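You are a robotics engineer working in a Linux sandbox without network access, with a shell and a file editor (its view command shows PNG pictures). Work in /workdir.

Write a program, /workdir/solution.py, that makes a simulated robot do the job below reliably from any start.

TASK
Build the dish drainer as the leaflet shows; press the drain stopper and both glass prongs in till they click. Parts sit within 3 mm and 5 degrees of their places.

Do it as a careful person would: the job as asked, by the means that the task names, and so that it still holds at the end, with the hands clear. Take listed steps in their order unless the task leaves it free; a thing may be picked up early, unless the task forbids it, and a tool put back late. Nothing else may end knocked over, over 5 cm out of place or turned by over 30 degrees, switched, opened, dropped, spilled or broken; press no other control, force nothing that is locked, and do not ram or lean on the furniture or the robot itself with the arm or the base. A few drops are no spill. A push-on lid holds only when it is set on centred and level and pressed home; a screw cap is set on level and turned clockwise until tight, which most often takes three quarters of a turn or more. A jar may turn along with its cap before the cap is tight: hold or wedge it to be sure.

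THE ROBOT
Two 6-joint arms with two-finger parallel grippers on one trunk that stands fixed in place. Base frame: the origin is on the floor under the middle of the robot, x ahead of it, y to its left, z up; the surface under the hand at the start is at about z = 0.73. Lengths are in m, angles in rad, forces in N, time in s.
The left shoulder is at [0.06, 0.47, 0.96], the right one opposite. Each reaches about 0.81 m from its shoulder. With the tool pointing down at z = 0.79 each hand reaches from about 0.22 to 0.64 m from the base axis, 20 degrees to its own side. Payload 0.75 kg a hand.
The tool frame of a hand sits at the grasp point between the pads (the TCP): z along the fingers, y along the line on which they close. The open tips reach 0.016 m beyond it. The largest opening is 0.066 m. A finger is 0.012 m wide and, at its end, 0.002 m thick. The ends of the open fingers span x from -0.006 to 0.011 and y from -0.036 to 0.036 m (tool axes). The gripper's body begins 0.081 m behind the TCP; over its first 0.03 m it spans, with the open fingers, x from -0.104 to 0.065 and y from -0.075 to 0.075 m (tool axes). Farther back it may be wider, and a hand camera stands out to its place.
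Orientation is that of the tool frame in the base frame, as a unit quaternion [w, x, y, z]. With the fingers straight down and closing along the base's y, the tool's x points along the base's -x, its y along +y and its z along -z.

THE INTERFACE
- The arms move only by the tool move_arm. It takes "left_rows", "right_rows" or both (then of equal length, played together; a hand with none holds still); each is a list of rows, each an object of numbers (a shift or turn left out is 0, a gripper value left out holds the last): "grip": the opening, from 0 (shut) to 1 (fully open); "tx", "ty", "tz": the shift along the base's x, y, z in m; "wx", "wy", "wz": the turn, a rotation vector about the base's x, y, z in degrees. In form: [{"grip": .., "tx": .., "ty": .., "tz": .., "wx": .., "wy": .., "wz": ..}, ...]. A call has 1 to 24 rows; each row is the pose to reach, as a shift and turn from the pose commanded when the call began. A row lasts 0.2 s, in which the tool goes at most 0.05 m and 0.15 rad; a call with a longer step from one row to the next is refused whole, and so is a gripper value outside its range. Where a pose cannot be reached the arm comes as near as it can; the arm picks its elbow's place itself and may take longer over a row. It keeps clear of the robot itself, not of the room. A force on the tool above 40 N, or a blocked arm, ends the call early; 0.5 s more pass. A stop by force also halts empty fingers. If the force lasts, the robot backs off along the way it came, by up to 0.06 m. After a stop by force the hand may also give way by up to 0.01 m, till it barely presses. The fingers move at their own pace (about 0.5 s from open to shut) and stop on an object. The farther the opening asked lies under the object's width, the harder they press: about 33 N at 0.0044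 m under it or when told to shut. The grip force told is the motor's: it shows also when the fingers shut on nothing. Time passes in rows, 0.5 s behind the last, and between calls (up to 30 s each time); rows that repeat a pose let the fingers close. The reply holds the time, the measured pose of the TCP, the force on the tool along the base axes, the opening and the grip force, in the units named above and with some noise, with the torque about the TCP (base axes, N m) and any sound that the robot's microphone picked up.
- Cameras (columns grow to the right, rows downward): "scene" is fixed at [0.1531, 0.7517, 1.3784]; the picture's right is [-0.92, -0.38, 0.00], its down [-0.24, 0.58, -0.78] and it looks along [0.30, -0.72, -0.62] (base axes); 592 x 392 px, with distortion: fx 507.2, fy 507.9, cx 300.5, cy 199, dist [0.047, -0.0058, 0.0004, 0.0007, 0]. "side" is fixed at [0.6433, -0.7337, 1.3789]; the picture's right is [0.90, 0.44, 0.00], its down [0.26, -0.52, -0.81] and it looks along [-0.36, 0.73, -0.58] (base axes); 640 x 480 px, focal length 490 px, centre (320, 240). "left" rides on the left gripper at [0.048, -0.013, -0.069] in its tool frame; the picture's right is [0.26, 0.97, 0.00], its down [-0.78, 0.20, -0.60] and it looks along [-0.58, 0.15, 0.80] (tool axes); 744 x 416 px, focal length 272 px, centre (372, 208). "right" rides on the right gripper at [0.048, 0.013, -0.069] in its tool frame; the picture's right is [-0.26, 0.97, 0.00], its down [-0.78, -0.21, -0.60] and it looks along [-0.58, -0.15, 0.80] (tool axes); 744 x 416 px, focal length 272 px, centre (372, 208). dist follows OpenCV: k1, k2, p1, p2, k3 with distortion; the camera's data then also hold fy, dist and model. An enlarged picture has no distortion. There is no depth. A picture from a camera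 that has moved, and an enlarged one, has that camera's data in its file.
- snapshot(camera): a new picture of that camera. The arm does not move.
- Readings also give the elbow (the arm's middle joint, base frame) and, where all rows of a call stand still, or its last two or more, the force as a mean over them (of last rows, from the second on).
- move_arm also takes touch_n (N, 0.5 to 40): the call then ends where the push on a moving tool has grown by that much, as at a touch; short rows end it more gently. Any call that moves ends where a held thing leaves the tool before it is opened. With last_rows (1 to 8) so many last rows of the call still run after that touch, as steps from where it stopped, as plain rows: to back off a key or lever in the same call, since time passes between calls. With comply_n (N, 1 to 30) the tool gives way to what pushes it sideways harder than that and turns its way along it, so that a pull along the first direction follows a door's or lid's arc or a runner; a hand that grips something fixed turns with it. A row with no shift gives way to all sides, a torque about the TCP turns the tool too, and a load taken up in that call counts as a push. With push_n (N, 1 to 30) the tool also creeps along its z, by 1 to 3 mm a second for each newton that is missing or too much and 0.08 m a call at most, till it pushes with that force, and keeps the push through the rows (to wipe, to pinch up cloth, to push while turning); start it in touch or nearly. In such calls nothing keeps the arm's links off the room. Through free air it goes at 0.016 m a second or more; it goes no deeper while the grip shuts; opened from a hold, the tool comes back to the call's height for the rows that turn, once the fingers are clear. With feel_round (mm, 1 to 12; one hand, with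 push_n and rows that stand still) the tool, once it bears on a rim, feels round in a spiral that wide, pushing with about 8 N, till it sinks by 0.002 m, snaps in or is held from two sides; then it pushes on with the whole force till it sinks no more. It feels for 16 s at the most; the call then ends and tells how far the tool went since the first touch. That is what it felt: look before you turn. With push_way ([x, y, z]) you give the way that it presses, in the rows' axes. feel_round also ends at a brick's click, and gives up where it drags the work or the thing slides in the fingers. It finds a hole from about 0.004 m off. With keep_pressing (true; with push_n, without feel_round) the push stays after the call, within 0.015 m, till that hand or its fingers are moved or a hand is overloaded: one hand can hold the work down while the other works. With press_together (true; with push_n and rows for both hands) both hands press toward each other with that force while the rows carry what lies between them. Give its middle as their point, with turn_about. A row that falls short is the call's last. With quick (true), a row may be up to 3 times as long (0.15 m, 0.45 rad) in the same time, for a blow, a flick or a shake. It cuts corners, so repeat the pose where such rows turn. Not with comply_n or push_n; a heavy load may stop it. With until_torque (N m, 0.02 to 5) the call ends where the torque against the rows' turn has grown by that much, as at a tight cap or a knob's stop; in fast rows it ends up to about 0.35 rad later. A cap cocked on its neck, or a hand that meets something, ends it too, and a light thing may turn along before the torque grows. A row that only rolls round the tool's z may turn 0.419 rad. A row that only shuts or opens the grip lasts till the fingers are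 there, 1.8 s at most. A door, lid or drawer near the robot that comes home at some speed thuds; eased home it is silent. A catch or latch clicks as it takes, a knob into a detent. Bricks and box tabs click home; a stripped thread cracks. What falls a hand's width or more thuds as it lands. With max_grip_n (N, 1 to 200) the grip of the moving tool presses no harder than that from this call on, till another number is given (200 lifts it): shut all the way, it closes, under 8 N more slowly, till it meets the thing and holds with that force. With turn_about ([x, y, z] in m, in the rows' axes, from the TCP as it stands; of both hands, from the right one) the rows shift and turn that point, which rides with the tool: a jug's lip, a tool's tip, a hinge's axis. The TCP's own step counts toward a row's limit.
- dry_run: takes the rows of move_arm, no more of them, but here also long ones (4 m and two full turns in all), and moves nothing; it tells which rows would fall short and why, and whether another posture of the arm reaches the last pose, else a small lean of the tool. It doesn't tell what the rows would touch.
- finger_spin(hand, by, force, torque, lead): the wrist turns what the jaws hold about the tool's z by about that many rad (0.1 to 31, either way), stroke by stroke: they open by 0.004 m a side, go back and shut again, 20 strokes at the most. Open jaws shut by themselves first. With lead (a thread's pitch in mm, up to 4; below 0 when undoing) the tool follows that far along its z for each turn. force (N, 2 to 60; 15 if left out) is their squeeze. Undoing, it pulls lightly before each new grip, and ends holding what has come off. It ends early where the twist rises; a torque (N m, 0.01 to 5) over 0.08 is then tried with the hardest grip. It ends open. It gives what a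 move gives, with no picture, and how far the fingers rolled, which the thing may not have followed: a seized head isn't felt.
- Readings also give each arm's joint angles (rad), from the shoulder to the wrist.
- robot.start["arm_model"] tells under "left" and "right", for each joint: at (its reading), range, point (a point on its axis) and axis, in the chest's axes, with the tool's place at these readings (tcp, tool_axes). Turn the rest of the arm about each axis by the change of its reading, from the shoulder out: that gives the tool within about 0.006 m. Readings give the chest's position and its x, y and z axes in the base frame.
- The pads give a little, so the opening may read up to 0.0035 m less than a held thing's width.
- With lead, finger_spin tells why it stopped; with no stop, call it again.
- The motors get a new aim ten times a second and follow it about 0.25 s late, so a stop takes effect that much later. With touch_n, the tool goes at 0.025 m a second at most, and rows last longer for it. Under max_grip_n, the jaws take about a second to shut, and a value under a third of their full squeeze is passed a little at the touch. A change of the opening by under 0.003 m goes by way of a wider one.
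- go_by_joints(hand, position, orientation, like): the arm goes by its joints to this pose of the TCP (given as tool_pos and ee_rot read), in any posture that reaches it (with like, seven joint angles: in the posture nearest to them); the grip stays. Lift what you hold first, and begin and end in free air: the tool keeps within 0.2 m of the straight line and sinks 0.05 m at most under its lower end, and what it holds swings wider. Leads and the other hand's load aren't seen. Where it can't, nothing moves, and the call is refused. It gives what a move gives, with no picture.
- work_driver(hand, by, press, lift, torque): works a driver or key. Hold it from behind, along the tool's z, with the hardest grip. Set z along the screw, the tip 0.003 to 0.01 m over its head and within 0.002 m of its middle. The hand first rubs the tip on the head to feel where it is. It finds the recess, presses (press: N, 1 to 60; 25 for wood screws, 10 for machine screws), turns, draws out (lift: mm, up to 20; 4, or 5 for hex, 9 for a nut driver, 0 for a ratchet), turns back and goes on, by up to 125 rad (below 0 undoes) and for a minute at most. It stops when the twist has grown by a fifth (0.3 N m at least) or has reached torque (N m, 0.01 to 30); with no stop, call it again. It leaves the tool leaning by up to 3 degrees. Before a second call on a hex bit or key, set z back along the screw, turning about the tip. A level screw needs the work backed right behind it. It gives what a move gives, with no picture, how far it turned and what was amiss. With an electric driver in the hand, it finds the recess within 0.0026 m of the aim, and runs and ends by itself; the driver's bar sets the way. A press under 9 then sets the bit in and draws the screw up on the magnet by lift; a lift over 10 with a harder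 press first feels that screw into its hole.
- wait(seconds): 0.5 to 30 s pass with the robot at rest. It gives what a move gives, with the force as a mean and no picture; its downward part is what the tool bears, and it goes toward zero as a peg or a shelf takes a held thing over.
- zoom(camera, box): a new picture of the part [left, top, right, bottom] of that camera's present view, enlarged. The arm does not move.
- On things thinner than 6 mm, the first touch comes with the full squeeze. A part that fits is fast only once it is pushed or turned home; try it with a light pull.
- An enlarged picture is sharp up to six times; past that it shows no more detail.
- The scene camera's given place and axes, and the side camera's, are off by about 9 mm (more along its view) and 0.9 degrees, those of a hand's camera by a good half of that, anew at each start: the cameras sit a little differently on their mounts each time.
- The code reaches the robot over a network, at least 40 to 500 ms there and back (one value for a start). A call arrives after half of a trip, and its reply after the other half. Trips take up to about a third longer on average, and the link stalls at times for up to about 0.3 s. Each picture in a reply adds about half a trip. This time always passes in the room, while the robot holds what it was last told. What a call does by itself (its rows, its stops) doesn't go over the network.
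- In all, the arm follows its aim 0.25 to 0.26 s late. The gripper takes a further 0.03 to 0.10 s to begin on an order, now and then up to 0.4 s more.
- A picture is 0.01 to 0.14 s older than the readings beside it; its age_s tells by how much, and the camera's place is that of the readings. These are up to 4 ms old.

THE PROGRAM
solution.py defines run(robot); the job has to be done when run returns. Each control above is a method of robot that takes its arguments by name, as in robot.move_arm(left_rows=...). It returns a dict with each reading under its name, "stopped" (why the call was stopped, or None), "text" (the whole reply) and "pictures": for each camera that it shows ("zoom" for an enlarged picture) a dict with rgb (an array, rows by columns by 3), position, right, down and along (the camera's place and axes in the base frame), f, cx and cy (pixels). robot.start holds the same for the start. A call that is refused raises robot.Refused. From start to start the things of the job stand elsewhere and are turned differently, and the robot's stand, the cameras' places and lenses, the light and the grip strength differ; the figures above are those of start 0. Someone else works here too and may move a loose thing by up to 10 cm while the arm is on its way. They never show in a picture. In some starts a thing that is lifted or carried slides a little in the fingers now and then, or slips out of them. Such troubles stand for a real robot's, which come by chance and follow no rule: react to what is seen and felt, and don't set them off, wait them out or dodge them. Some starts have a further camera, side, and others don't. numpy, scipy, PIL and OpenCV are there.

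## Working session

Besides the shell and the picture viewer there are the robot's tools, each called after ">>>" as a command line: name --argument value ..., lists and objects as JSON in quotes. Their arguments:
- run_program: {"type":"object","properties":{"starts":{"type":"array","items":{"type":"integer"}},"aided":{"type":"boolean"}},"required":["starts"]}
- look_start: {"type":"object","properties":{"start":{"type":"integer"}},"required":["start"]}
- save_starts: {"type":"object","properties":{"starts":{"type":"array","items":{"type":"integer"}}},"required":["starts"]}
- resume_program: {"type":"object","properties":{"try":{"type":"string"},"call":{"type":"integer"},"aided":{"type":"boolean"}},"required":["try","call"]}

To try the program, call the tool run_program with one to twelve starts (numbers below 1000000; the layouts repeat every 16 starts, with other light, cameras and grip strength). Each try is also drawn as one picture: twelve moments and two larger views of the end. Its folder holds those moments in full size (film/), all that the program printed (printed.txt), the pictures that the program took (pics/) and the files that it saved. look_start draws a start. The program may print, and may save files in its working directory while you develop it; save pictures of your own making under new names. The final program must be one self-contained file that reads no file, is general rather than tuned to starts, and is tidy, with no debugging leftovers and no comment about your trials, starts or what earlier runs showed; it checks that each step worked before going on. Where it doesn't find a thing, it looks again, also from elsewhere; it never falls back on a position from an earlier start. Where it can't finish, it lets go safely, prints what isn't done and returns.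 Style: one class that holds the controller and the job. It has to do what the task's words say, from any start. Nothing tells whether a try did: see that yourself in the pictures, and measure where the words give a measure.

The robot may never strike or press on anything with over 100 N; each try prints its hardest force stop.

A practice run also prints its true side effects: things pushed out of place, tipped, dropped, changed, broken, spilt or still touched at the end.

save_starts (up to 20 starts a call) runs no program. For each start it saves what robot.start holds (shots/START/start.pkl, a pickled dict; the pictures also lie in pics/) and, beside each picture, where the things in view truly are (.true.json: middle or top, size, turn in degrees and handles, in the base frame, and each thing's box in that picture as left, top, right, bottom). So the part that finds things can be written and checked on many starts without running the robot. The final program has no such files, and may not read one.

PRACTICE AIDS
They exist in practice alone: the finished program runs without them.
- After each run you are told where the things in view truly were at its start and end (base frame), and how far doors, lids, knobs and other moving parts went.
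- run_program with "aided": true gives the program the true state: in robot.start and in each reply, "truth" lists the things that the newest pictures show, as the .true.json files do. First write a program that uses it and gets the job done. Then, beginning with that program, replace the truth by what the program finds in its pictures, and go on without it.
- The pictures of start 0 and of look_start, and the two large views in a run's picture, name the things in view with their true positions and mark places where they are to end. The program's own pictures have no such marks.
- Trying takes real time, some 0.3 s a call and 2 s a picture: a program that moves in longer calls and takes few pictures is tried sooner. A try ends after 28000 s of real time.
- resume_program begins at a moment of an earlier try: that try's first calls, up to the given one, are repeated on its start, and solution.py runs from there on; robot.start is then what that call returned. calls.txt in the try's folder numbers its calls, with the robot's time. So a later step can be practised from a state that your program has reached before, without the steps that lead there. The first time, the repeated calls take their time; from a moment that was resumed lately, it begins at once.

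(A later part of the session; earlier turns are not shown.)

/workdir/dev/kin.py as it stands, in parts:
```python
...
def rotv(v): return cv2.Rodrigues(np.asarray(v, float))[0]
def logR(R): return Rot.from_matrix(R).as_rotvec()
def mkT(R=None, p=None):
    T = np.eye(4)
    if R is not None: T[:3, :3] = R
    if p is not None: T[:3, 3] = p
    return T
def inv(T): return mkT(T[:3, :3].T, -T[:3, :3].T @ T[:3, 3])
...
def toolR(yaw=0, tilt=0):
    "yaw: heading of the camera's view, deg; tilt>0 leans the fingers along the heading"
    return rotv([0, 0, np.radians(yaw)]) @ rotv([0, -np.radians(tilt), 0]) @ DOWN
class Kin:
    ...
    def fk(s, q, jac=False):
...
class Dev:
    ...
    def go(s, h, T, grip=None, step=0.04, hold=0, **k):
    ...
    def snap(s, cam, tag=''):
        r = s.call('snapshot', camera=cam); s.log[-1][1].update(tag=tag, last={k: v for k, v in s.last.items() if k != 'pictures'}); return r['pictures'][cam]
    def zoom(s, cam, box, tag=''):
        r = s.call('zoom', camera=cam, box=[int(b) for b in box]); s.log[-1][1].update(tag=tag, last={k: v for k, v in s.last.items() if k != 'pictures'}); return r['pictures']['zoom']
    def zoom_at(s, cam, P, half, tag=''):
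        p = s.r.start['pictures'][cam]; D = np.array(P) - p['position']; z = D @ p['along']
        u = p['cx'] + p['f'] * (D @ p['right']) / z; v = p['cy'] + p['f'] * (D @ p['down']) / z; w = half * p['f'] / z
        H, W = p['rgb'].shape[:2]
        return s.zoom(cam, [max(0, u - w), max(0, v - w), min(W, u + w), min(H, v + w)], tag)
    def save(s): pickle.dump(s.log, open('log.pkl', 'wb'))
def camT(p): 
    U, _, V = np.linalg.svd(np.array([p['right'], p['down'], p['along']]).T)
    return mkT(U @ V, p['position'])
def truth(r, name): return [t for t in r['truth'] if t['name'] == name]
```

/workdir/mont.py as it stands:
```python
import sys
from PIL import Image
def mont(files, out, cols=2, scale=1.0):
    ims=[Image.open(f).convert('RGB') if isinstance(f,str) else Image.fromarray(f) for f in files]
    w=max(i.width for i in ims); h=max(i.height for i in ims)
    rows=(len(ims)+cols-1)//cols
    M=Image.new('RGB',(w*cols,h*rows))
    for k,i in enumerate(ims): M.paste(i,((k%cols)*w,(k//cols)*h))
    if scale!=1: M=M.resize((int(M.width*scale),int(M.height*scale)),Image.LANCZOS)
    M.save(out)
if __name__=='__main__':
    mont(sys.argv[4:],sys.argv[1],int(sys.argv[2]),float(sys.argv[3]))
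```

```bash
cd /workdir; cat > dev/vis.py <<'EOF'
import numpy as np, cv2
from types import SimpleNamespace as NS
from kin import *
COL = dict(table=(175, 175, 180), tray=(92, 100, 112), hole=(22, 20, 20), wood=(165, 130, 85), green=(90, 155, 62), white=(200, 202, 198),
           inner=(125, 127, 122), orange=(200, 100, 42), steel=(150, 150, 150), finger=(35, 35, 35))
def grid(P, cols, at=(0, 0, 0)):
    m, n = P.shape[:2]
    i, j = np.meshgrid(np.arange(m - 1), np.arange(n), indexing='ij')
    a, b = i * n + j, i * n + (j + 1) % n
    F = np.stack([a, b, b + n, a, b + n, a + n], -1).reshape(-1, 3)
    if isinstance(cols, str): cols = [cols] * (m - 1)
    return P.reshape(-1, 3) + at, F, np.repeat([COL[c] for c in cols], 2 * n, 0)
def lathe(profile, cols, at=(0, 0, 0), half=(0, 0), n=6):
    """profile (offset, z) from the bottom middle outward and up; swept round a rectangle."""
    if half == (0, 0):
        ang = np.arange(4 * n) * np.pi / 2 / n; core = np.zeros((4 * n, 2)); out = np.c_[np.cos(ang), np.sin(ang)]
    else:
        sg = np.array([[1, 1], [-1, 1], [-1, -1], [1, -1]])
        core = np.repeat(sg * half, n + 1, 0)
        ang = (np.arange(4)[:, None] + np.linspace(0, 1, n + 1)).ravel() * np.pi / 2
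        out = np.c_[np.cos(ang), np.sin(ang)] if n else sg
    P = np.array([np.c_[core * 0 if r is None else core + r * out, np.full(len(out), z)] for r, z in profile], float)
    return grid(P, cols, at)
def box(hx, hy, z0, z1, col, at=(0, 0, 0)):
    return lathe([(None, z0), (0, z0), (0, z1), (None, z1)], col, at, (hx, hy), 0)
def turned(piece, R, at=(0, 0, 0)): return piece[0] @ np.array(R).T + at, piece[1], piece[2]
def mesh(pieces):
    off = np.cumsum([0] + [len(p[0]) for p in pieces])
    V = np.vstack([p[0] for p in pieces]) * 1e-3
    F = np.vstack([p[1] + o for p, o in zip(pieces, off)]); C = np.vstack([p[2] for p in pieces]).astype(float)
    part = np.concatenate([np.full(len(p[1]), i) for i, p in enumerate(pieces)])
    N = np.cross(V[F[:, 1]] - V[F[:, 0]], V[F[:, 2]] - V[F[:, 0]]); a = np.linalg.norm(N, axis=1)
    k = a > 1e-12; F, C, N, part = F[k], C[k], N[k] / a[k, None], part[k]
    adj = {}
    for f, t in enumerate(F.tolist()):
        for u, v in zip(t, t[1:] + t[:1]): adj.setdefault((min(u, v), max(u, v)), []).append(f)
    E = np.array([e for e, f in adj.items() if len(f) == 2]); A = np.array([f for f in adj.values() if len(f) == 2])
    c = (N[A[:, 0]] * N[A[:, 1]]).sum(1)
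    sharp = (c < 0.78) | (C[A[:, 0]] != C[A[:, 1]]).any(1)
    k = sharp | (c < 0.9999)
    return NS(V=V, F=F, C=C, N=N, E=E[k], A=A[k], sharp=sharp[k], part=part[A[k, 0]])
def view(p):
    return NS(img=p['rgb'].astype(np.float32), f=p['f'], c=np.array([p['cx'] - 0.5, p['cy'] - 0.5]), T=camT(p), size=np.array(p['rgb'].shape[1::-1]))
def project(v, X): return v.c + v.f * X[..., :2] / np.maximum(X[..., 2:], 1e-4)
def rays(v, uv): return np.concatenate([(uv - v.c) / v.f, np.ones(uv.shape[:-1] + (1,))], -1)
def prepare(v, bodies):
    """Front faces within the picture, in camera axes."""
    W = inv(v.T); lo, hi = -v.c / v.f, (v.size - v.c) / v.f
    tri, col, own, seen = [], [], [], []
    for i, (m, T) in enumerate(bodies):
        M = W @ T; V = m.V @ M[:3, :3].T + M[:3, 3]
        code = (V[:, 0] < lo[0] * V[:, 2]) + 2 * (V[:, 0] > hi[0] * V[:, 2]) + 4 * (V[:, 1] < lo[1] * V[:, 2]) + 8 * (V[:, 1] > hi[1] * V[:, 2])
        front = ((m.N @ M[:3, :3].T) * V[m.F[:, 0]]).sum(1) < 0
        k = front & (np.bitwise_and.reduce(code[m.F], 1) == 0)
        tri.append(V[m.F[k]]); own.append(np.full(k.sum(), i))
        col.append(m.C[k] * (0.62 + 0.38 * np.maximum(m.N[k] @ T[2, :3], -0.3))[:, None])
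        seen.append((V, front, code))
    tri = np.concatenate(tri); a, b, c = tri[:, 0], tri[:, 1], tri[:, 2]
    planes = np.array([np.cross(a, b), np.cross(b, c), np.cross(c, a)])
    uv = project(v, tri); near = (tri[:, :, 2] < 1e-3).any(1)[:, None]
    return NS(planes=planes, vol=(planes[0] * c).sum(1), col=np.vstack(col + [COL['table']]), own=np.concatenate(own + [[-1]]), seen=seen,
              lo=np.where(near, -1e4, uv.min(1)).astype(np.float32), hi=np.where(near, 1e4, uv.max(1)).astype(np.float32))
def cast(v, S, uv):
    p = uv.astype(np.float32)
    i, j = np.nonzero((p[:, :1] >= S.lo[:, 0]) & (p[:, :1] <= S.hi[:, 0]) & (p[:, 1:] >= S.lo[:, 1]) & (p[:, 1:] <= S.hi[:, 1]))
    s = np.einsum('kij,ij->ki', S.planes[:, j], rays(v, uv)[i]); k = (s <= 0).all(0)
    i, j = i[k], j[k]; z = S.vol[j] / np.minimum(s.sum(0)[k], -1e-18)
    o = np.argsort(-z); face = np.full(len(uv), -1); depth = np.full(len(uv), 9.)
    face[i[o]] = j[o]; depth[i[o]] = z[o]
    return face, depth
def contour(v, bodies, active, step=5., side=1.5, most=700):
    S = prepare(v, bodies); out = []
    for b in active:
        m = bodies[b][0]; V, front, code = S.seen[b]; f = front[m.A]
        e = np.flatnonzero(((f[:, 0] != f[:, 1]) | (m.sharp & f[:, 0])) & (code[m.E[:, 0]] & code[m.E[:, 1]] == 0))
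        A, B = V[m.E[e, 0]], V[m.E[e, 1]]; M = (A + B) / 2
        L = np.r_[0, np.cumsum(v.f * np.linalg.norm(np.cross(B - A, M), axis=1) / (M * M).sum(1))]
        s = np.arange(step / 2, L[-1], step); k = np.searchsorted(L, s) - 1; t = (s - L[k]) / np.diff(L)[k]
        D = (B - A)[k]; X = A[k] + t[:, None] * D; uv = project(v, X)
        ok = np.flatnonzero((X[:, 2] > 0.01) & (uv > 3).all(1) & (uv < v.size - 4).all(1))
        if len(ok) > most: ok = ok[np.linspace(0, len(ok) - 1, most).astype(int)]
        out.append((X[ok], D[ok], np.full(len(ok), b), e[k][ok], t[ok]))
    X, D, body, edge, t = [np.concatenate(a) for a in zip(*out)]
    uv = project(v, X)
    ok = cast(v, S, uv)[1] > X[:, 2] - 6e-4
    X, D, body, edge, t, uv = X[ok], D[ok], body[ok], edge[ok], t[ok], uv[ok]
    n = np.cross(X, D)[:, :2]; n /= np.linalg.norm(n, axis=1)[:, None]
    fa, za = cast(v, S, uv + side * n); fb, zb = cast(v, S, uv - side * n)
    con = np.log((S.col[fa] + 10) / (S.col[fb] + 10))
    ok = np.linalg.norm(con, axis=1) > 0.12
    g = np.c_[n, -(n * X[:, :2]).sum(1) / X[:, 2]] * (v.f / X[:, 2:]) @ v.T[:3, :3].T
    Xw = X @ v.T[:3, :3].T + v.T[:3, 3]
    return NS(X=Xw[ok], g=g[ok], uv=uv[ok], n=n[ok], con=con[ok], body=body[ok], edge=edge[ok], t=t[ok])
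def peaks(v, c, reach, pitch=1.0, K=4):
    """Strongest edges of the expected colouring across each contour point: offsets and strengths."""
    img = v.img if pitch <= 1 else cv2.GaussianBlur(v.img, (0, 0), 0.5 * pitch)
    s = np.arange(-int(reach / pitch) - 3, int(reach / pitch) + 4) * pitch
    tang = c.n[:, ::-1] * [1, -1]; P = 0
    for a in (-1.5, 0, 1.5):
        q = (c.uv[:, None] + s[:, None] * c.n[:, None] + a * pitch * tang[:, None]).astype(np.float32)
        P = P + cv2.remap(img, q, None, cv2.INTER_LINEAR, borderMode=cv2.BORDER_REPLICATE) / 3
    G = (P[:, 3:-1] - P[:, 1:-3]) + 0.4 * (P[:, 4:] - P[:, :-4])
    lum = c.con.mean(1, keepdims=True); w = lum + 4 * (c.con - lum); w /= np.linalg.norm(w, axis=1, keepdims=True)
    level = (P[:, 4:] + P[:, :-4]) / 2 + 10
    R = (G / level * w[:, None]).sum(2)
    mid = R[:, 1:-1]; top = np.where((mid >= R[:, :-2]) & (mid > R[:, 2:]), mid, 0)
    j = np.argsort(-top, 1)[:, :K]; i = np.arange(len(R))[:, None]
    g0 = G[i, j + 1]; y0, y1, y2 = (G[i, j] * g0).sum(2), (g0 * g0).sum(2), (G[i, j + 2] * g0).sum(2)
    sub = np.clip(0.5 * (y2 - y0) / np.maximum(2 * y1 - y0 - y2, 1e-3), -1, 1)
    return s[j + 3] + sub * pitch, np.maximum(top[i, j], 0)
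def assign(off, amp, pred, sig):
    q = amp ** 2 / (amp ** 2 + 0.12 ** 2) * np.sqrt(amp / (amp.max(1, keepdims=True) + 1e-6))
    p = q * np.exp(-0.5 * ((off - pred[:, None]) / sig) ** 2); tot = p.sum(1)
    return (p * off).sum(1) / (tot + 1e-9), tot / (tot + 0.1) * (p * q).sum(1) / (tot + 1e-9)
def twistT(x, o):
    R = rotv(x[3:]); return mkT(R, o - R @ o + x[:3])
def fit_cam(v, bodies, active, reaches=(40, 16, 6, 4), prior=(0.02, 0.08)):
    o = v.T[:3, 3].copy(); W = np.diag([prior[0] ** -2] * 3 + [prior[1] ** -2] * 3)
    for reach in reaches:
        pitch = max(1, reach / 20)
        c = contour(v, bodies, active, side=1.5 * pitch)
        if len(c.uv) < 10: return None
        off, amp = peaks(v, c, reach, pitch)
        J = -np.c_[c.g, np.cross(c.X - o, c.g)]; x = np.zeros(6)
        for sig in np.geomspace(reach / 2, max(0.8, reach / 12), 10):
            y, w = assign(off, amp, J @ x, sig); ww = w / sig ** 2 * 0.2
            H = (J.T * ww) @ J + W; x = np.linalg.solve(H, J.T @ (ww * y))
        v.T = twistT(x, o) @ v.T
    c.w = w; c.r = y - J @ x; c.y = y; c.cov = np.linalg.inv(H)
    return c
def draw(v, bodies, active, scale=1, gain=None):
    c = contour(v, bodies, active, step=4, most=3000)
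    im = np.clip(v.img * (gain or 1), 0, 255).astype(np.uint8)
    im = cv2.resize(im, None, fx=scale, fy=scale, interpolation=cv2.INTER_CUBIC)
    if len(c.uv):
        y, w = assign(*peaks(v, c, 4), np.zeros(len(c.uv)), 1.0)
        for p, k in zip(c.uv, w): cv2.circle(im, tuple(np.round(((p + .5) * scale - .5) * 16).astype(int)), 14, (0, 255, 255) if k > .3 else (255, 0, 0), -1, cv2.LINE_AA, 4)
    return im
def planar(x, y, yaw, z=0.73): return mkT(rotv([0, 0, yaw]), [x, y, z])
def trueT(t): return planar(t['centre'][0], t['centre'][1], np.radians(t['yaw']), t['foot_top_z'][0])
EOF
cat > dev/models.py <<'EOF'
from vis import *
BASE = dict(floor=5, rim=16, cr=12, wall=3, px0=-135, px1=37, py=55, py0=0, pr=3.5, ph=22, pc=2.5, sx0=83, sx1=135, sy=-35, sR=10, sr=5, sh=24, sc=1.5, scz=1.5,
            dx=109, dy=-75, dR=14, dr=9.5, dh=15, dc=1.5, dcz=1.5, cx=112, cy=45, ax=29, ay=43, la=22, lb=15, rt=3, rh=15)
def base_pieces(p):
    p = NS(**p)
    P = [lathe([(None, 0), (p.cr, 0), (p.cr, p.rim), (p.cr - p.wall, p.rim), (p.cr - p.wall, p.floor), (None, p.floor)], 'tray', half=(160 - p.cr, 105 - p.cr), n=4)]
    for x in (p.px0, p.px1):
        for y in (-p.py, p.py): P.append(lathe([(None, p.floor), (p.pr, p.floor), (p.pr, p.ph - p.pc), (p.pr - 2, p.ph), (None, p.ph)], 'tray', (x, y + p.py0, 0), n=4))
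    for x, y, R, r, h, c, cz in ((p.sx0, p.sy, p.sR, p.sr, p.sh, p.sc, p.scz), (p.sx1, p.sy, p.sR, p.sr, p.sh, p.sc, p.scz), (p.dx, p.dy, p.dR, p.dr, p.dh, p.dc, p.dcz)):
        P.append(lathe([(None, p.floor), (R, p.floor), (R, h), (r + c, h), (r, h - cz), (r, p.floor + .1), (None, p.floor + .1)], ['tray'] * 4 + ['hole'] * 2, (x, y, 0)))
    for s in (-1, 1):
        P.append(box(p.rt / 2, p.la, p.floor, p.rh, 'tray', (p.cx + s * (p.ax + p.rt / 2), p.cy, 0)))
        P.append(box(p.lb, p.rt / 2, p.floor, p.rh, 'tray', (p.cx, p.cy + s * (p.ay + p.rt / 2), 0)))
    return P
def refine_shape(build, p, free, items, iters=4, reach=6, extra=lambda v: [], sd=2.0, keep=None):
    """items: (view, body pose); the cameras are free"""
    p = dict(p)
    for it in range(iters):
        m = mesh(build(p)); dV = np.array([(np.vstack([q[0] for q in build({**p, k: p[k] + 0.01})]) * 1e-3 - m.V) / 0.01 for k in free])
        D = []
        for v, T in items:
            c = contour(v, [(m, T)] + extra(v), [0], step=3, most=2500)
            if len(c.uv) < 10: continue
            off, amp = peaks(v, c, reach)
            if keep: amp = amp * keep(v, c, m)[:, None]
            o = c.X.mean(0); Jc = -np.c_[c.g, np.cross(c.X - o, c.g)]
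            dX = dV[:, m.E[c.edge, 0]] * (1 - c.t)[:, None] + dV[:, m.E[c.edge, 1]] * c.t[:, None]
            D.append([v, o, off, amp, Jc, np.einsum('kij,ij->ik', dX, c.g @ T[:3, :3]), np.zeros(6)])
        a = np.zeros(len(free))
        for sig in np.geomspace(reach / 2, 0.9, 8):
            H = np.eye(len(free)) / sd ** 2; b = np.zeros(len(free)); back = []; ws = []
            for v, o, off, amp, Jc, Ja, x in D:
                y, w = assign(off, amp, Jc @ x + Ja @ a, sig); ws.append(w.mean()); w = w / sig ** 2 * .3
                A = np.linalg.inv((Jc.T * w) @ Jc + np.diag([1e4] * 3 + [1e3] * 3)); B = (Jc.T * w) @ Ja; e = Jc.T @ (w * y)
                H += (Ja.T * w) @ Ja - B.T @ A @ B; b += Ja.T @ (w * y) - B.T @ A @ e; back.append((A, B, e))
            a = np.linalg.solve(H, b)
            for d, (A, B, e) in zip(D, back): d[6] = A @ (e - B @ a)
        for d in D: d[0].T = twistT(d[6], d[1]) @ d[0].T
        for k, x in zip(free, a): p[k] += x
    sdv = np.sqrt(np.diag(np.linalg.inv(H)))
    print(', '.join('%s=%.2f(%.2f)' % (k, p[k], s) for k, s in zip(free, sdv))); print('w', np.round(ws, 2))
    return p
def shift_search(v, bodies, active, reach=45):
    c = contour(v, bodies, active, side=2)
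    if len(c.uv) < 10: return
    off, amp = peaks(v, c, reach * 1.4, 2.0, K=5)
    J = -np.cross(c.X - v.T[:3, 3], c.g); rng = np.random.default_rng(0)
    X = rng.normal(size=(1500, 3)) * reach / v.f / 2
    q = amp ** 2 / (amp ** 2 + 0.25 ** 2); k = slice(None, None, 3)
    sc = (q[k] * np.exp(-0.5 * ((off[k] - (X @ J[k].T)[:, :, None]) / (reach / 10)) ** 2)).max(2).sum(1)
    v.T = twistT(np.r_[0, 0, 0, X[sc.argmax()]], v.T[:3, 3]) @ v.T
EOF
cat > dev/t1.py <<'EOF'
from models import *
import glob, sys; sys.path.insert(0,'..')
from mont import mont
np.set_printoptions(precision=2,suppress=True,linewidth=200)
m=mesh(base_pieces(BASE)); print(len(m.F),len(m.E))
items=[]
for run in ['006_start15','006_start31','007_start5']:
    L=pickle.load(open(f'../runs/{run}/log.pkl','rb')); T=trueT(truth(L[0][2],'drainer base')[0])
    for i,(n,k,r) in enumerate(L):
        if k.get('tag')=='base' and (i<30 or '007' in run):
            v=view(list(r['pictures'].values())[0]); T0=v.T.copy(); t=time.time()
            if n=='zoom': v.T=prev.copy(); c=fit_cam(v,[(m,T)],[0],(24,12,6))
            else:
                shift_search(v,[(m,T)],[0]); c=fit_cam(v,[(m,T)],[0],(24,12,6,4))
            prev=v.T
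            print(run,i,n,len(c.w),round(c.w.mean(),2),1e3*(v.T[:3,3]-T0[:3,3]),np.degrees(logR(v.T[:3,:3]@T0[:3,:3].T)),round(time.time()-t,2))
            items.append((v,T))
import json
from PIL import Image
st=pickle.load(open('../shots/0/start.pkl','rb'))
for n in ('006','009'):
    p=json.load(open(f'../runs/001_start0/pics/{n}_zoom.json')); p['rgb']=np.array(Image.open(f'../runs/001_start0/pics/{n}_zoom.png').convert('RGB'))
    v=view(p); T=planar(.494,-.008,np.radians(-89)); shift_search(v,[(m,T)],[0]); c=fit_cam(v,[(m,T)],[0],(24,12,6,4)); items.append((v,T)); print(c.w.mean())
p=refine_shape(base_pieces,BASE,list(BASE),items,3,10)
p=refine_shape(base_pieces,p,list(BASE),items,3,5)
pickle.dump((p,items),open('../tmp/base.pkl','wb'))
m=mesh(base_pieces(p))
mont([draw(items[i][0],[(m,items[i][1])],[0],gain=1.3) for i in (2,4,-1,9)],'../tmp/a.png',2)
EOF
cd dev; python3 t1.py
```

```text
1328 1064
006_start15 2 snapshot 515 0.48 [-1.22  6.09  0.19] [-3.31  2.98  2.15] 0.09
006_start15 13 snapshot 435 0.6 [-0.95  9.78  9.14] [ 1.56 -0.68  1.64] 0.07
006_start15 14 zoom 533 0.48 [6.05 5.62 2.44] [1.38 0.67 1.5 ] 0.04
006_start15 16 snapshot 418 0.64 [0.93 1.35 1.12] [ 1.02 -0.8   1.83] 0.06
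006_start15 17 zoom 418 0.37 [-1.58 -3.73 -4.83] [ 2.28 -1.89  2.08] 0.03
006_start31 2 snapshot 516 0.54 [-11.65  11.14   9.65] [-2.85  2.48  1.47] 0.09
006_start31 13 snapshot 467 0.58 [-19.23   7.38   2.44] [ 0.19 -1.8   1.79] 0.07
006_start31 14 zoom 520 0.56 [-6.05  6.13  2.48] [ 0.4  -0.35  1.72] 0.04
006_start31 16 snapshot 401 0.68 [-2.39 -1.91  4.25] [ 0.4  -1.33  1.54] 0.06
006_start31 17 zoom 419 0.41 [-5.15 -9.04 -2.69] [ 1.87 -2.42  1.87] 0.03
007_start5 7 snapshot 490 0.55 [-4.36 10.29 11.2 ] [ 0.14  1.44 -2.41] 0.07
007_start5 11 snapshot 460 0.58 [-14.83  13.93   2.28] [ 0.77  1.02 -1.91] 0.06
007_start5 17 snapshot 511 0.43 [-12.87   6.33  12.43] [-1.09  0.11 -1.9 ] 0.07
007_start5 21 snapshot 453 0.59 [-18.23  -2.67   5.71] [ 1.32  1.26 -1.86] 0.07
007_start5 27 snapshot 526 0.51 [  2.59 -11.46  11.59] [ 1.28  1.38 -1.28] 0.09
007_start5 31 snapshot 482 0.56 [ -1.8  -17.84   2.66] [ 1.09  0.76 -1.35] 0.07
007_start5 35 snapshot 580 0.35 [  4.74 -30.2   -1.  ] [ 6.03  1.59 -1.8 ] 0.08
007_start5 39 snapshot 531 0.55 [  6.66 -12.11  12.29] [ 1.07  0.63 -1.65] 0.08
0.5710566166283648
0.51179695215391
floor=7.82(0.10), rim=19.88(0.08), cr=12.21(0.22), wall=0.27(0.03), px0=-134.09(0.20), px1=39.47(0.13), py=55.32(0.08), py0=0.25(0.08), pr=3.14(0.06), ph=20.68(0.25), pc=2.58(0.49), sx0=84.76(0.08), sx1=134.98(0.06), sy=-34.04(0.06), sR=8.72(0.03), sr=4.66(0.13), sh=23.68(0.12), sc=-0.34(0.14), scz=0.83(0.20), dx=110.03(0.07), dy=-74.40(0.05), dR=12.10(0.05), dr=8.93(0.08), dh=16.60(0.12), dc=-0.51(0.09), dcz=0.91(0.15), cx=112.78(0.06), cy=44.75(0.07), ax=28.96(0.06), ay=43.28(0.07), la=20.14(0.08), lb=16.06(0.09), rt=3.54(0.09), rh=17.28(0.12)
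w [0.6  0.64 0.63 0.7  0.74 0.65 0.66 0.65 0.71 0.74 0.72 0.79 0.64 0.76 0.68 0.74 0.4  0.6  0.79 0.71]
floor=7.80(0.10), rim=19.84(0.08), cr=11.24(0.21), wall=0.04(0.02), px0=-134.24(0.21), px1=39.51(0.13), py=55.37(0.08), py0=0.33(0.09), pr=3.11(0.06), ph=21.77(1.42), pc=-0.95(1.42), sx0=84.78(0.08), sx1=134.96(0.06), sy=-34.01(0.06), sR=8.72(0.03), sr=4.82(0.22), sh=23.68(0.12), sc=-0.52(0.23), scz=0.99(0.27), dx=110.04(0.07), dy=-74.38(0.05), dR=12.10(0.05), dr=9.03(0.10), dh=16.60(0.12), dc=-0.61(0.10), dcz=1.01(0.16), cx=112.76(0.06), cy=44.88(0.07), ax=28.96(0.06), ay=43.42(0.07), la=20.15(0.09), lb=16.13(0.09), rt=3.44(0.09), rh=17.24(0.12)
w [0.57 0.68 0.64 0.7  0.75 0.67 0.68 0.68 0.73 0.76 0.73 0.8  0.66 0.77 0.68 0.75 0.43 0.69 0.79 0.72]
```

View /workdir/tmp/a.png

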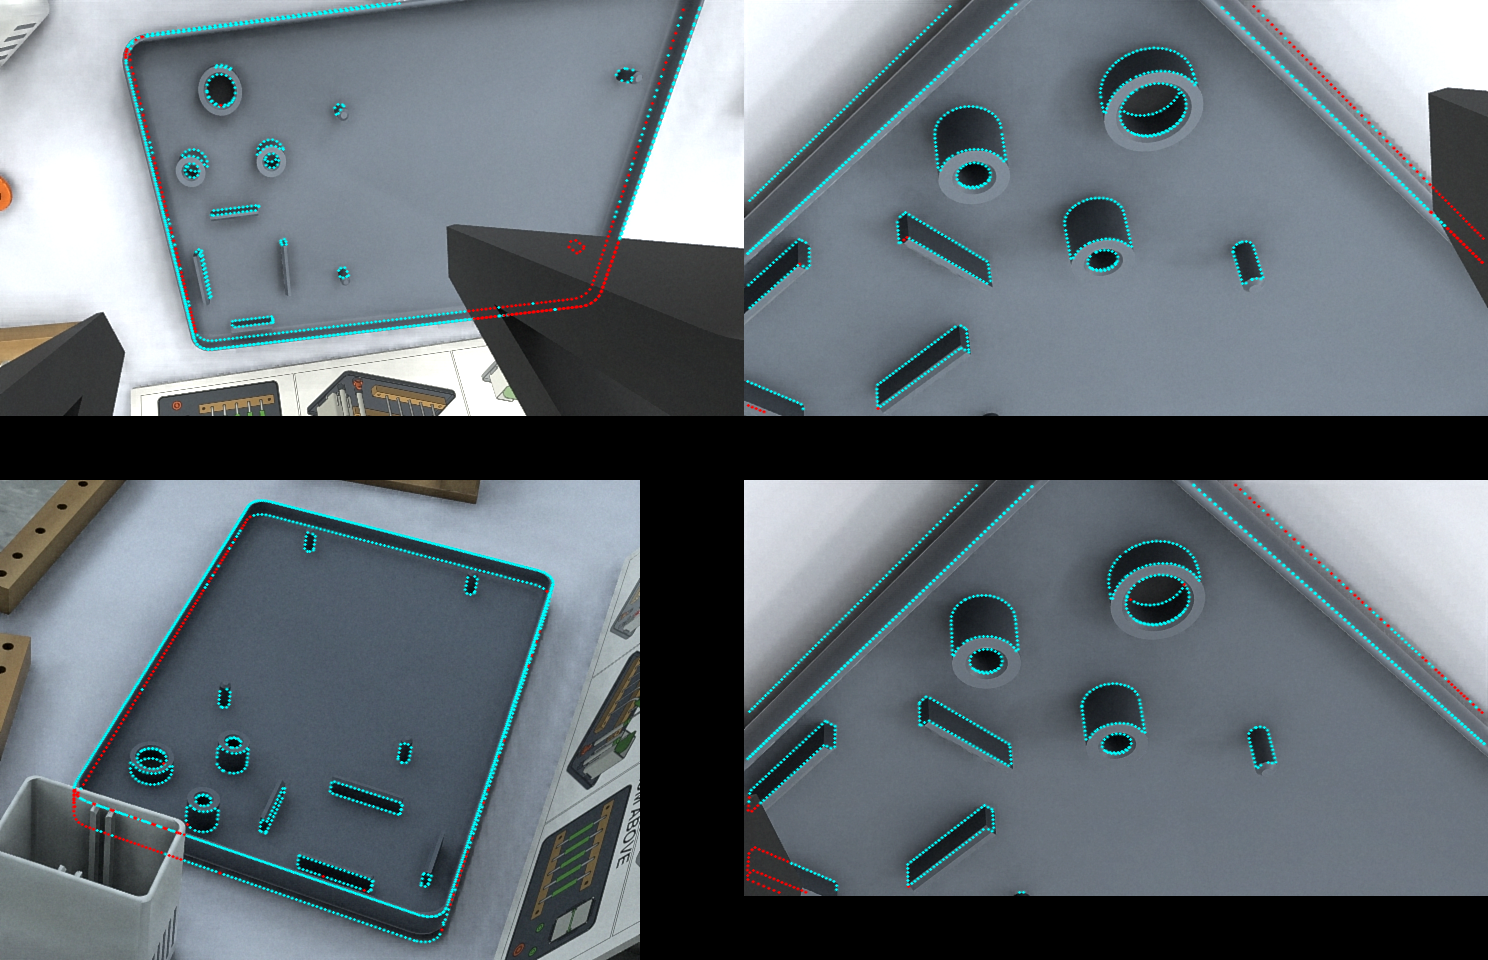

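```bash
cd /workdir/dev; python3 - <<'EOF'
from models import *
import sys; sys.path.insert(0,'..')
from mont import mont
p,items=pickle.load(open('../tmp/base.pkl','rb'))
def cr(im,x,y,w,h,s): return cv2.resize(np.clip(im[y:y+h,x:x+w]*1.7,0,255).astype(np.uint8),None,fx=s,fy=s,interpolation=cv2.INTER_CUBIC)
L=pickle.load(open('../runs/007_start15/log.pkl','rb'))
S=[r['pictures']['right']['rgb'] for n,k,r in L if n=='snapshot']
mont([cr(items[-1][0].img,340,390,124,69,6),cr(items[4][0].img,0,130,248,139,3),S[0],S[2]],'../tmp/a.png',2)
EOF
```

```text
(no output)
```

View /workdir/tmp/a.png

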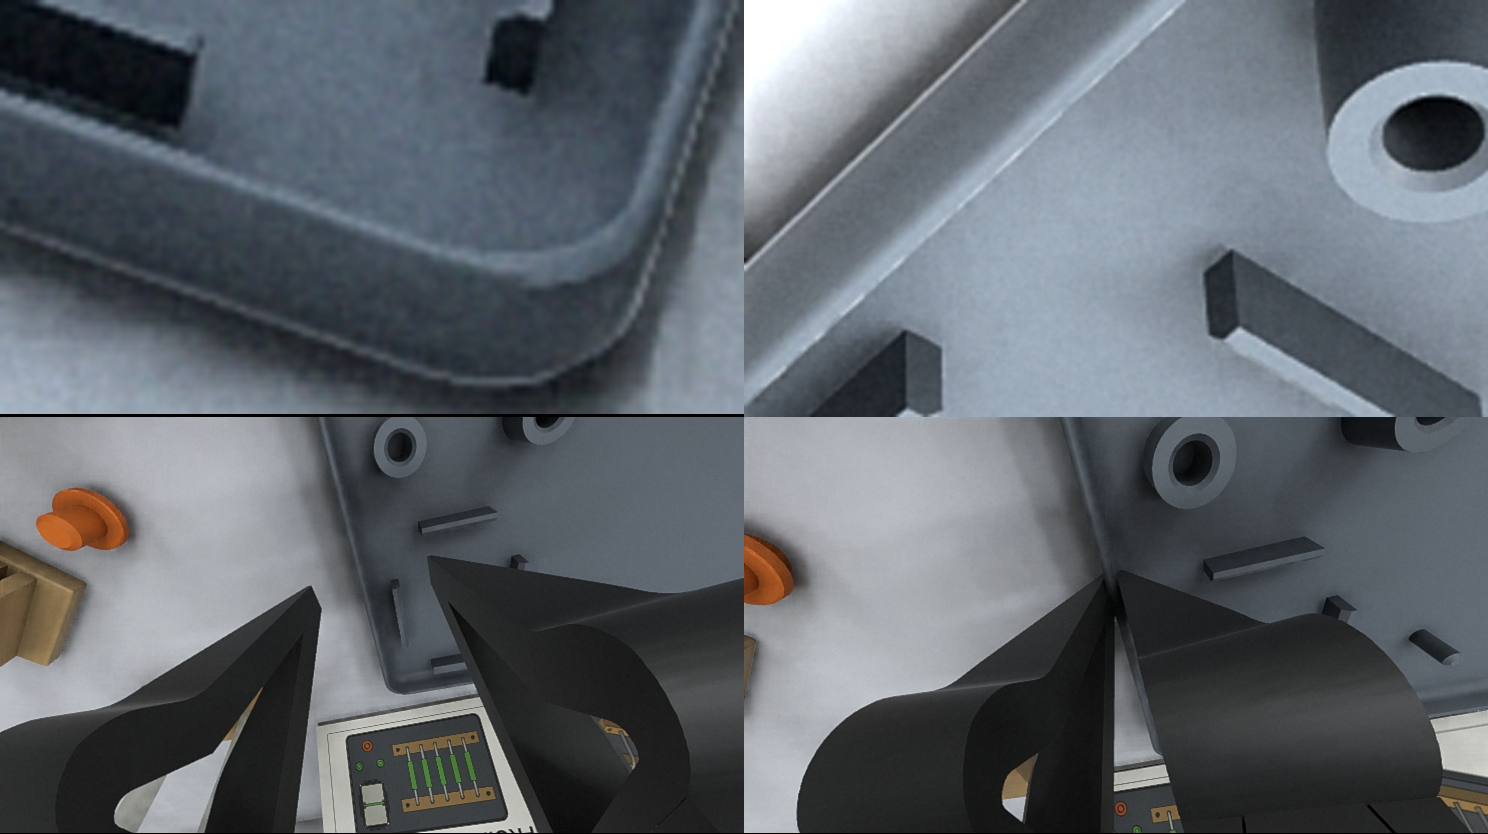

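```bash
cd /workdir/dev; python3 - <<'EOF'
s=open('vis.py').read()
s=s.replace("np.repeat([COL[c] for c in cols], 2 * n, 0)","np.repeat([COL[c.lstrip('~')] + (c[0] != '~',) for c in cols], 2 * n, 0)")
s=s.replace("k = sharp | (c < 0.9999)\n","k = (sharp | (c < 0.9999)) & (C[A, 3] > 0).all(1); C = C[:, :3]\n")
s=s.replace("hole=(22","floor=(76, 83, 93), hole=(22")
open('vis.py','w').write(s)
s=open('models.py').read()
a=s.index('BASE = '); b=s.index('def refine_shape')
s=s[:a]+'''BASE = dict(floor=8, rim=20, cr=12, px0=-134.2, px1=39.5, py=55.3, py0=0, pr=3.1, ph=22, pc=2, pt=1.5, sx0=84.8, sx1=135, sy=-34, sR=8.7, sr=4.2, sh=24, sc=1.2,
            dx=110, dy=-74.4, dR=12.1, dr=8.3, dh=17, dc=1.2, cx=112.8, cy=44.8, ax=29, ay=43.3, la=20, lb=16, rt=3.5, rh=18, rc=2, rcz=2)
def bead(r0, r1, z, e):
    a = np.radians([0, 30, 60, 90])
    return [(r0 - e + e * np.cos(t), z - e + e * np.sin(t)) for t in a] + [(r1 + e - e * np.sin(t), z - e + e * np.cos(t)) for t in a]
def rib(p, d, l, ang):
    sec = [(d, p.floor), (d + p.rt, p.floor), (d + p.rt, p.rh), (d + p.rc, p.rh), (d, p.rh - p.rcz)]
    mid = [np.mean(sec, 0)] * 5
    P = np.array([[(x, y, z) for x, z in s] for s, y in ((mid, l), (sec, l), (sec, -l), (mid, -l))])
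    return turned(grid(P, 'tray'), rotv([0, 0, ang]), (p.cx, p.cy, 0))
def base_pieces(p):
    p = NS(**p)
    P = [lathe([(None, 0), (p.cr, 0)] + bead(p.cr, p.cr - 3, p.rim, 1.2) + [(p.cr - 3, p.floor), (None, p.floor)], ['~tray'] + ['tray'] * 4 + ['~tray'] * 5 + ['~floor'], half=(160 - p.cr, 105 - p.cr), n=4)]
    for x in (p.px0, p.px1):
        for y in (-p.py, p.py): P.append(lathe([(None, p.floor), (p.pr, p.floor), (p.pr, p.ph - p.pc), (p.pt, p.ph), (None, p.ph)], 'tray', (x, y + p.py0, 0), n=4))
    for x, y, R, r, h, c in ((p.sx0, p.sy, p.sR, p.sr, p.sh, p.sc), (p.sx1, p.sy, p.sR, p.sr, p.sh, p.sc), (p.dx, p.dy, p.dR, p.dr, p.dh, p.dc)):
        P.append(lathe([(None, p.floor), (R, p.floor), (R, h), (r + c, h), (r, h - c), (r, p.floor + .1), (None, p.floor + .1)], ['tray'] * 4 + ['hole', '~hole'], (x, y, 0)))
    return P + [rib(p, (p.ax, p.ay)[k % 2], (p.la, p.lb)[k % 2], k * np.pi / 2) for k in range(4)]
'''+s[b:]
open('models.py','w').write(s)
s=open('t1.py').read()
s=s.replace("list(BASE)","[k for k in BASE if k!='sh']").replace("            print(run,i","            0 and print(run,i").replace("(2,4,-1,9)","(2,4)")
open('t1.py','w').write(s)
EOF
python3 t1.py
cat > t2.py <<'EOF'
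from models import *
np.set_printoptions(precision=2,suppress=True,linewidth=200)
p,_=pickle.load(open('../tmp/base.pkl','rb')); m=mesh(base_pieces(p))
for run in ['007_start6','007_start5']:
    L=pickle.load(open(f'../runs/{run}/log.pkl','rb')); st=L[0][2]; T=trueT(truth(st,'drainer base')[0]); h='right'
    K=Kin(st['arm_model'][h],np.array(st['chest position']))
    for i,(n,k,r) in enumerate(L):
        if k.get('tag')=='base':
            v=view(list(r['pictures'].values())[0]); T0=v.T.copy()
            shift_search(v,[(m,T)],[0]); c=fit_cam(v,[(m,T)],[0],(24,12,6,4))
            q=np.array(k['last'][h+'_joint angles'])[[0,1,3,4,5,6]]; F,J,_=K.fk(q,True)
            E=v.T@inv(T0); e=np.r_[(E@F)[:3,3]-F[:3,3],logR(E[:3,:3])]
            print(i,len(c.w),round(c.w.mean(),2),1e3*e[:3],np.degrees(e[3:]),'dq',np.degrees(np.linalg.solve(J,e)),q if '5' in run[-1] else '')
EOF
python3 t2.py
```

```text
1584 1024
0.8052904878992553
0.7723042763020836
floor=8.49(0.08), rim=21.40(0.17), cr=9.26(0.42), px0=-134.24(0.24), px1=39.78(0.15), py=55.58(0.09), py0=-0.22(0.11), pr=3.18(0.05), ph=22.63(0.19), pc=2.16(0.76), pt=2.46(0.10), sx0=85.28(0.10), sx1=135.94(0.10), sy=-34.44(0.09), sR=8.99(0.03), sr=4.24(0.04), sc=0.24(0.05), dx=110.65(0.10), dy=-74.92(0.09), dR=12.59(0.03), dr=8.41(0.04), dh=16.93(0.09), dc=0.19(0.05), cx=113.61(0.09), cy=44.32(0.12), ax=29.18(0.07), ay=43.27(0.09), la=20.15(0.08), lb=16.19(0.08), rt=4.13(0.08), rh=18.68(0.09), rc=1.64(0.08), rcz=2.28(0.18)
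w [0.6  0.74 0.74 0.73 0.74 0.64 0.72 0.74 0.72 0.71 0.6  0.81 0.57 0.8  0.73 0.74 0.5  0.69 0.8  0.79]
floor=8.47(0.08), rim=21.44(0.16), cr=9.13(0.42), px0=-134.23(0.23), px1=39.79(0.15), py=55.61(0.09), py0=-0.06(0.11), pr=3.18(0.05), ph=22.60(0.19), pc=2.48(0.75), pt=2.49(0.10), sx0=85.32(0.10), sx1=136.05(0.10), sy=-34.27(0.09), sR=9.00(0.03), sr=4.24(0.04), sc=0.24(0.05), dx=110.74(0.10), dy=-74.79(0.09), dR=12.58(0.03), dr=8.42(0.04), dh=16.90(0.09), dc=0.18(0.05), cx=113.66(0.09), cy=44.52(0.11), ax=29.22(0.07), ay=43.30(0.08), la=20.16(0.08), lb=16.22(0.08), rt=4.14(0.08), rh=18.70(0.09), rc=1.65(0.08), rcz=2.34(0.18)
w [0.62 0.76 0.76 0.77 0.75 0.68 0.74 0.76 0.77 0.72 0.62 0.83 0.59 0.8  0.74 0.76 0.53 0.72 0.82 0.8 ]
4 411 0.72 [-0.71  1.44 -5.92] [ 0.67  0.26 -2.44] dq [-0.09  0.45  0.51  0.73 -1.24  2.01] 
5 413 0.73 [-0.81  1.2  -7.04] [ 0.82  0.31 -2.41] dq [-0.16  0.46  0.72  0.89 -1.54  1.82] 
8 414 0.73 [-0.99  1.9  -7.79] [ 0.73  0.22 -2.38] dq [-0.03  0.6   0.65  0.75 -1.61  2.  ] 
11 415 0.72 [-0.51  0.91 -7.72] [ 0.81  0.24 -2.49] dq [-0.19  0.52  0.78  0.84 -1.7   1.89] 
14 437 0.73 [-1.35  1.2  -8.04] [ 0.72  0.16 -2.44] dq [-0.08  0.53  0.84  0.79 -1.76  1.96] 
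17 414 0.73 [-0.57  1.76 -6.99] [ 0.78  0.19 -2.42] dq [-0.08  0.52  0.63  0.76 -1.57  1.98] 
20 415 0.72 [-1.13  1.17 -7.95] [ 0.79  0.25 -2.4 ] dq [-0.12  0.51  0.85  0.85 -1.74  1.87] 
23 413 0.73 [-0.02  2.21 -7.02] [ 0.83  0.17 -2.44] dq [-0.09  0.61  0.46  0.77 -1.54  1.99] 
26 414 0.73 [-1.17  2.16 -7.76] [ 0.82  0.36 -2.51] dq [-0.05  0.61  0.63  0.93 -1.58  2.01] 
29 410 0.72 [-0.46  1.12 -7.85] [ 0.75  0.06 -2.33] dq [-0.11  0.51  0.83  0.64 -1.81  1.92] 
32 411 0.72 [-1.35  1.56 -7.83] [ 0.57  0.23 -2.4 ] dq [ 0.01  0.59  0.68  0.66 -1.5   2.09] 
35 413 0.73 [-0.51  1.8  -7.85] [ 0.76  0.17 -2.42] dq [-0.07  0.62  0.64  0.73 -1.67  2.  ] 
38 411 0.72 [-0.85  1.73 -8.1 ] [ 0.67  0.18 -2.61] dq [-0.03  0.63  0.66  0.67 -1.64  2.26] 
41 413 0.72 [-0.89  1.66 -7.81] [ 0.7   0.19 -2.3 ] dq [-0.04  0.59  0.68  0.7  -1.62  1.93] 
7 355 0.6 [ 1.48 15.8   5.25] [-3.61  4.8  -3.01] dq [  1.13   6.2  -11.69   0.43  11.54   3.87] [ 0.71  0.54  1.31 -0.01  1.29  1.41]
11 283 0.83 [-19.88   7.69   3.87] [ 1.32  0.17 -1.19] dq [ 2.13 -1.02  0.64  1.52  0.95  2.64] [ 1.11  0.67  1.37 -0.62  1.33  2.02]
17 347 0.77 [-12.7   -5.98  17.08] [ 1.11  0.09 -1.64] dq [ 0.02 -4.1   3.48  0.96 -0.02  1.37] [0.68 0.5  1.39 0.01 1.25 0.51]
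21 309 0.8 [-19.06  -9.12   5.36] [ 2.03  0.6  -1.53] dq [ 1.53 -3.69  4.05 -0.08 -0.13  3.93] [ 0.99  0.17  2.19 -0.98  0.53  1.63]
27 396 0.74 [ -3.43 -13.38  18.32] [ 1.23  0.26 -1.55] dq [-1.51 -3.57  2.35  1.2   0.69 -0.33] [ 0.64  0.5   1.39  0.01  1.26 -0.41]
31 296 0.74 [ -1.91 -21.76   7.21] [ 1.44  0.95 -1.63] dq [-4.07 -2.44  2.09  1.27  2.84 -2.12] [ 0.38  0.14  2.25  1.02  0.45 -1.55]
35 443 0.51 [25.25 -0.96  2.25] [-0.27  8.51 -0.85] dq [ -4.22   9.83 -19.52   4.91  12.91  -9.27] [ 0.89  0.83  0.88 -0.35  1.68 -1.03]
39 367 0.72 [  6.45 -11.04  17.01] [ 1.43 -0.07 -1.47] dq [-1.94 -1.85 -0.2   1.14  1.18 -0.76] [ 0.62  0.56  1.29  0.01  1.32 -1.3 ]
```

View /workdir/tmp/a.png

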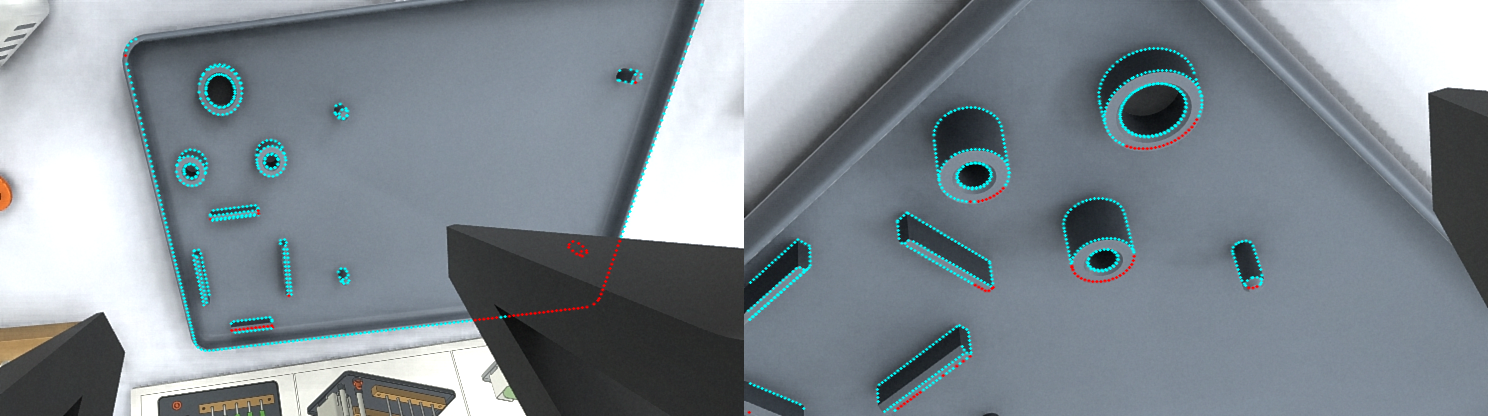

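```bash
cd /workdir/dev; python3 - <<'EOF'
from models import *
import sys; sys.path.insert(0,'..')
from mont import mont
np.set_printoptions(precision=2,suppress=True,linewidth=200)
ims=[]
for h in ('left','right'):
  acc=np.full((416,744,3),255,np.uint8)
  for s in range(16):
    st=pickle.load(open(f'../shots/{s}/start.pkl','rb'))
    p=st['pictures'][h]; K=Kin(st['arm_model'][h],np.array(st['chest position']))
    M=inv(K.T0)@camT(p)
    if s<4: print(s,h,[k for k in p if k in ('dist','fy')],p['f'],p['cx'],p['cy'],1e3*M[:3,3],np.degrees(logR(M[:3,:3])))
    g=cv2.GaussianBlur(p['rgb'],(0,0),1).max(2)
    cs,_=cv2.findContours((g<55).astype(np.uint8),cv2.RETR_LIST,cv2.CHAIN_APPROX_NONE)
    if s in (0,1,2,5,6,15): 
        ims.append(p['rgb']) if h=='right' else 0
mont(ims,'../tmp/a.png',3,0.7)
EOF
```

```text
0 left [] 272.3 372.0 208.0 [ 47.21 -12.74 -69.23] [-31.18 -23.99  72.35]
1 left [] 272.3 372.0 208.0 [ 47.88 -12.18 -69.09] [-31.11 -23.96  72.45]
2 left [] 272.3 372.0 208.0 [ 48.43 -13.15 -69.03] [-31.14 -23.93  72.49]
3 left [] 272.3 372.0 208.0 [ 44.66 -11.31 -64.18] [-31.21 -24.02  72.43]
0 right [] 272.3 372.0 208.0 [ 47.41  12.59 -69.08] [-25.7  -33.38 100.72]
1 right [] 272.3 372.0 208.0 [ 47.97  13.04 -69.03] [-25.63 -33.37 100.8 ]
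2 right [] 272.3 372.0 208.0 [ 49.7   12.67 -67.26] [-25.66 -33.32 100.84]
3 right [] 272.3 372.0 208.0 [ 48.05  12.72 -68.81] [-25.73 -33.41 100.8 ]
```

View /workdir/tmp/a.png

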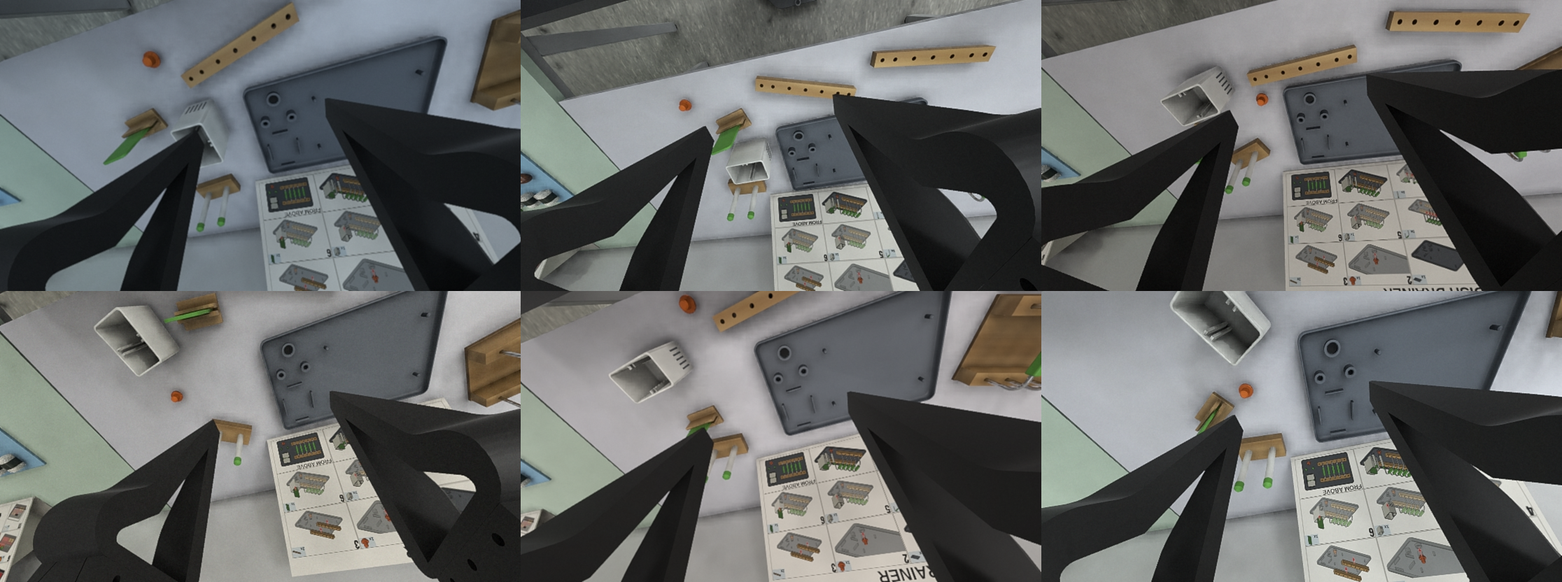

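```bash
cd /workdir; cat > dev/e4.py <<'EOF'
def run(robot):
    d = Dev(robot); st = robot.start
    try:
        d.go('left', mkT(toolR(-90, 75), [0.36, 0.13, 0.95]))
        for yaw in (0, 90, 180):
            d.go('right', mkT(toolR(yaw, 0), [0.36, -0.14, 0.88]))
            d.zoom('left', [230, 0, 510, 160], 'grip')
            if yaw < 180: d.zoom_at('scene', [0.36, -0.14, 0.96], 0.13, 'grip')
        d.go('right', mkT(toolR(90, 0), [0.36, -0.14, 0.95]))
        d.go('right', mkT(toolR(-10, 60), [0.5, -0.5, 1.05]))
        for g in (1, 0.66, 0.33, 0):
            d.go('right', d.cmd['right'], grip=g, hold=1); d.snap('right', 'finger')
        d.go('left', mkT(toolR(0, 60), [0.5, 0.35, 1.05]))
        for g in (1, 0.66, 0.33, 0):
            d.go('left', d.cmd['left'], grip=g, hold=1); d.snap('left', 'finger')
    finally:
        d.save()
EOF
cat dev/kin.py dev/e4.py > solution.py
```

```text
(no output)
```

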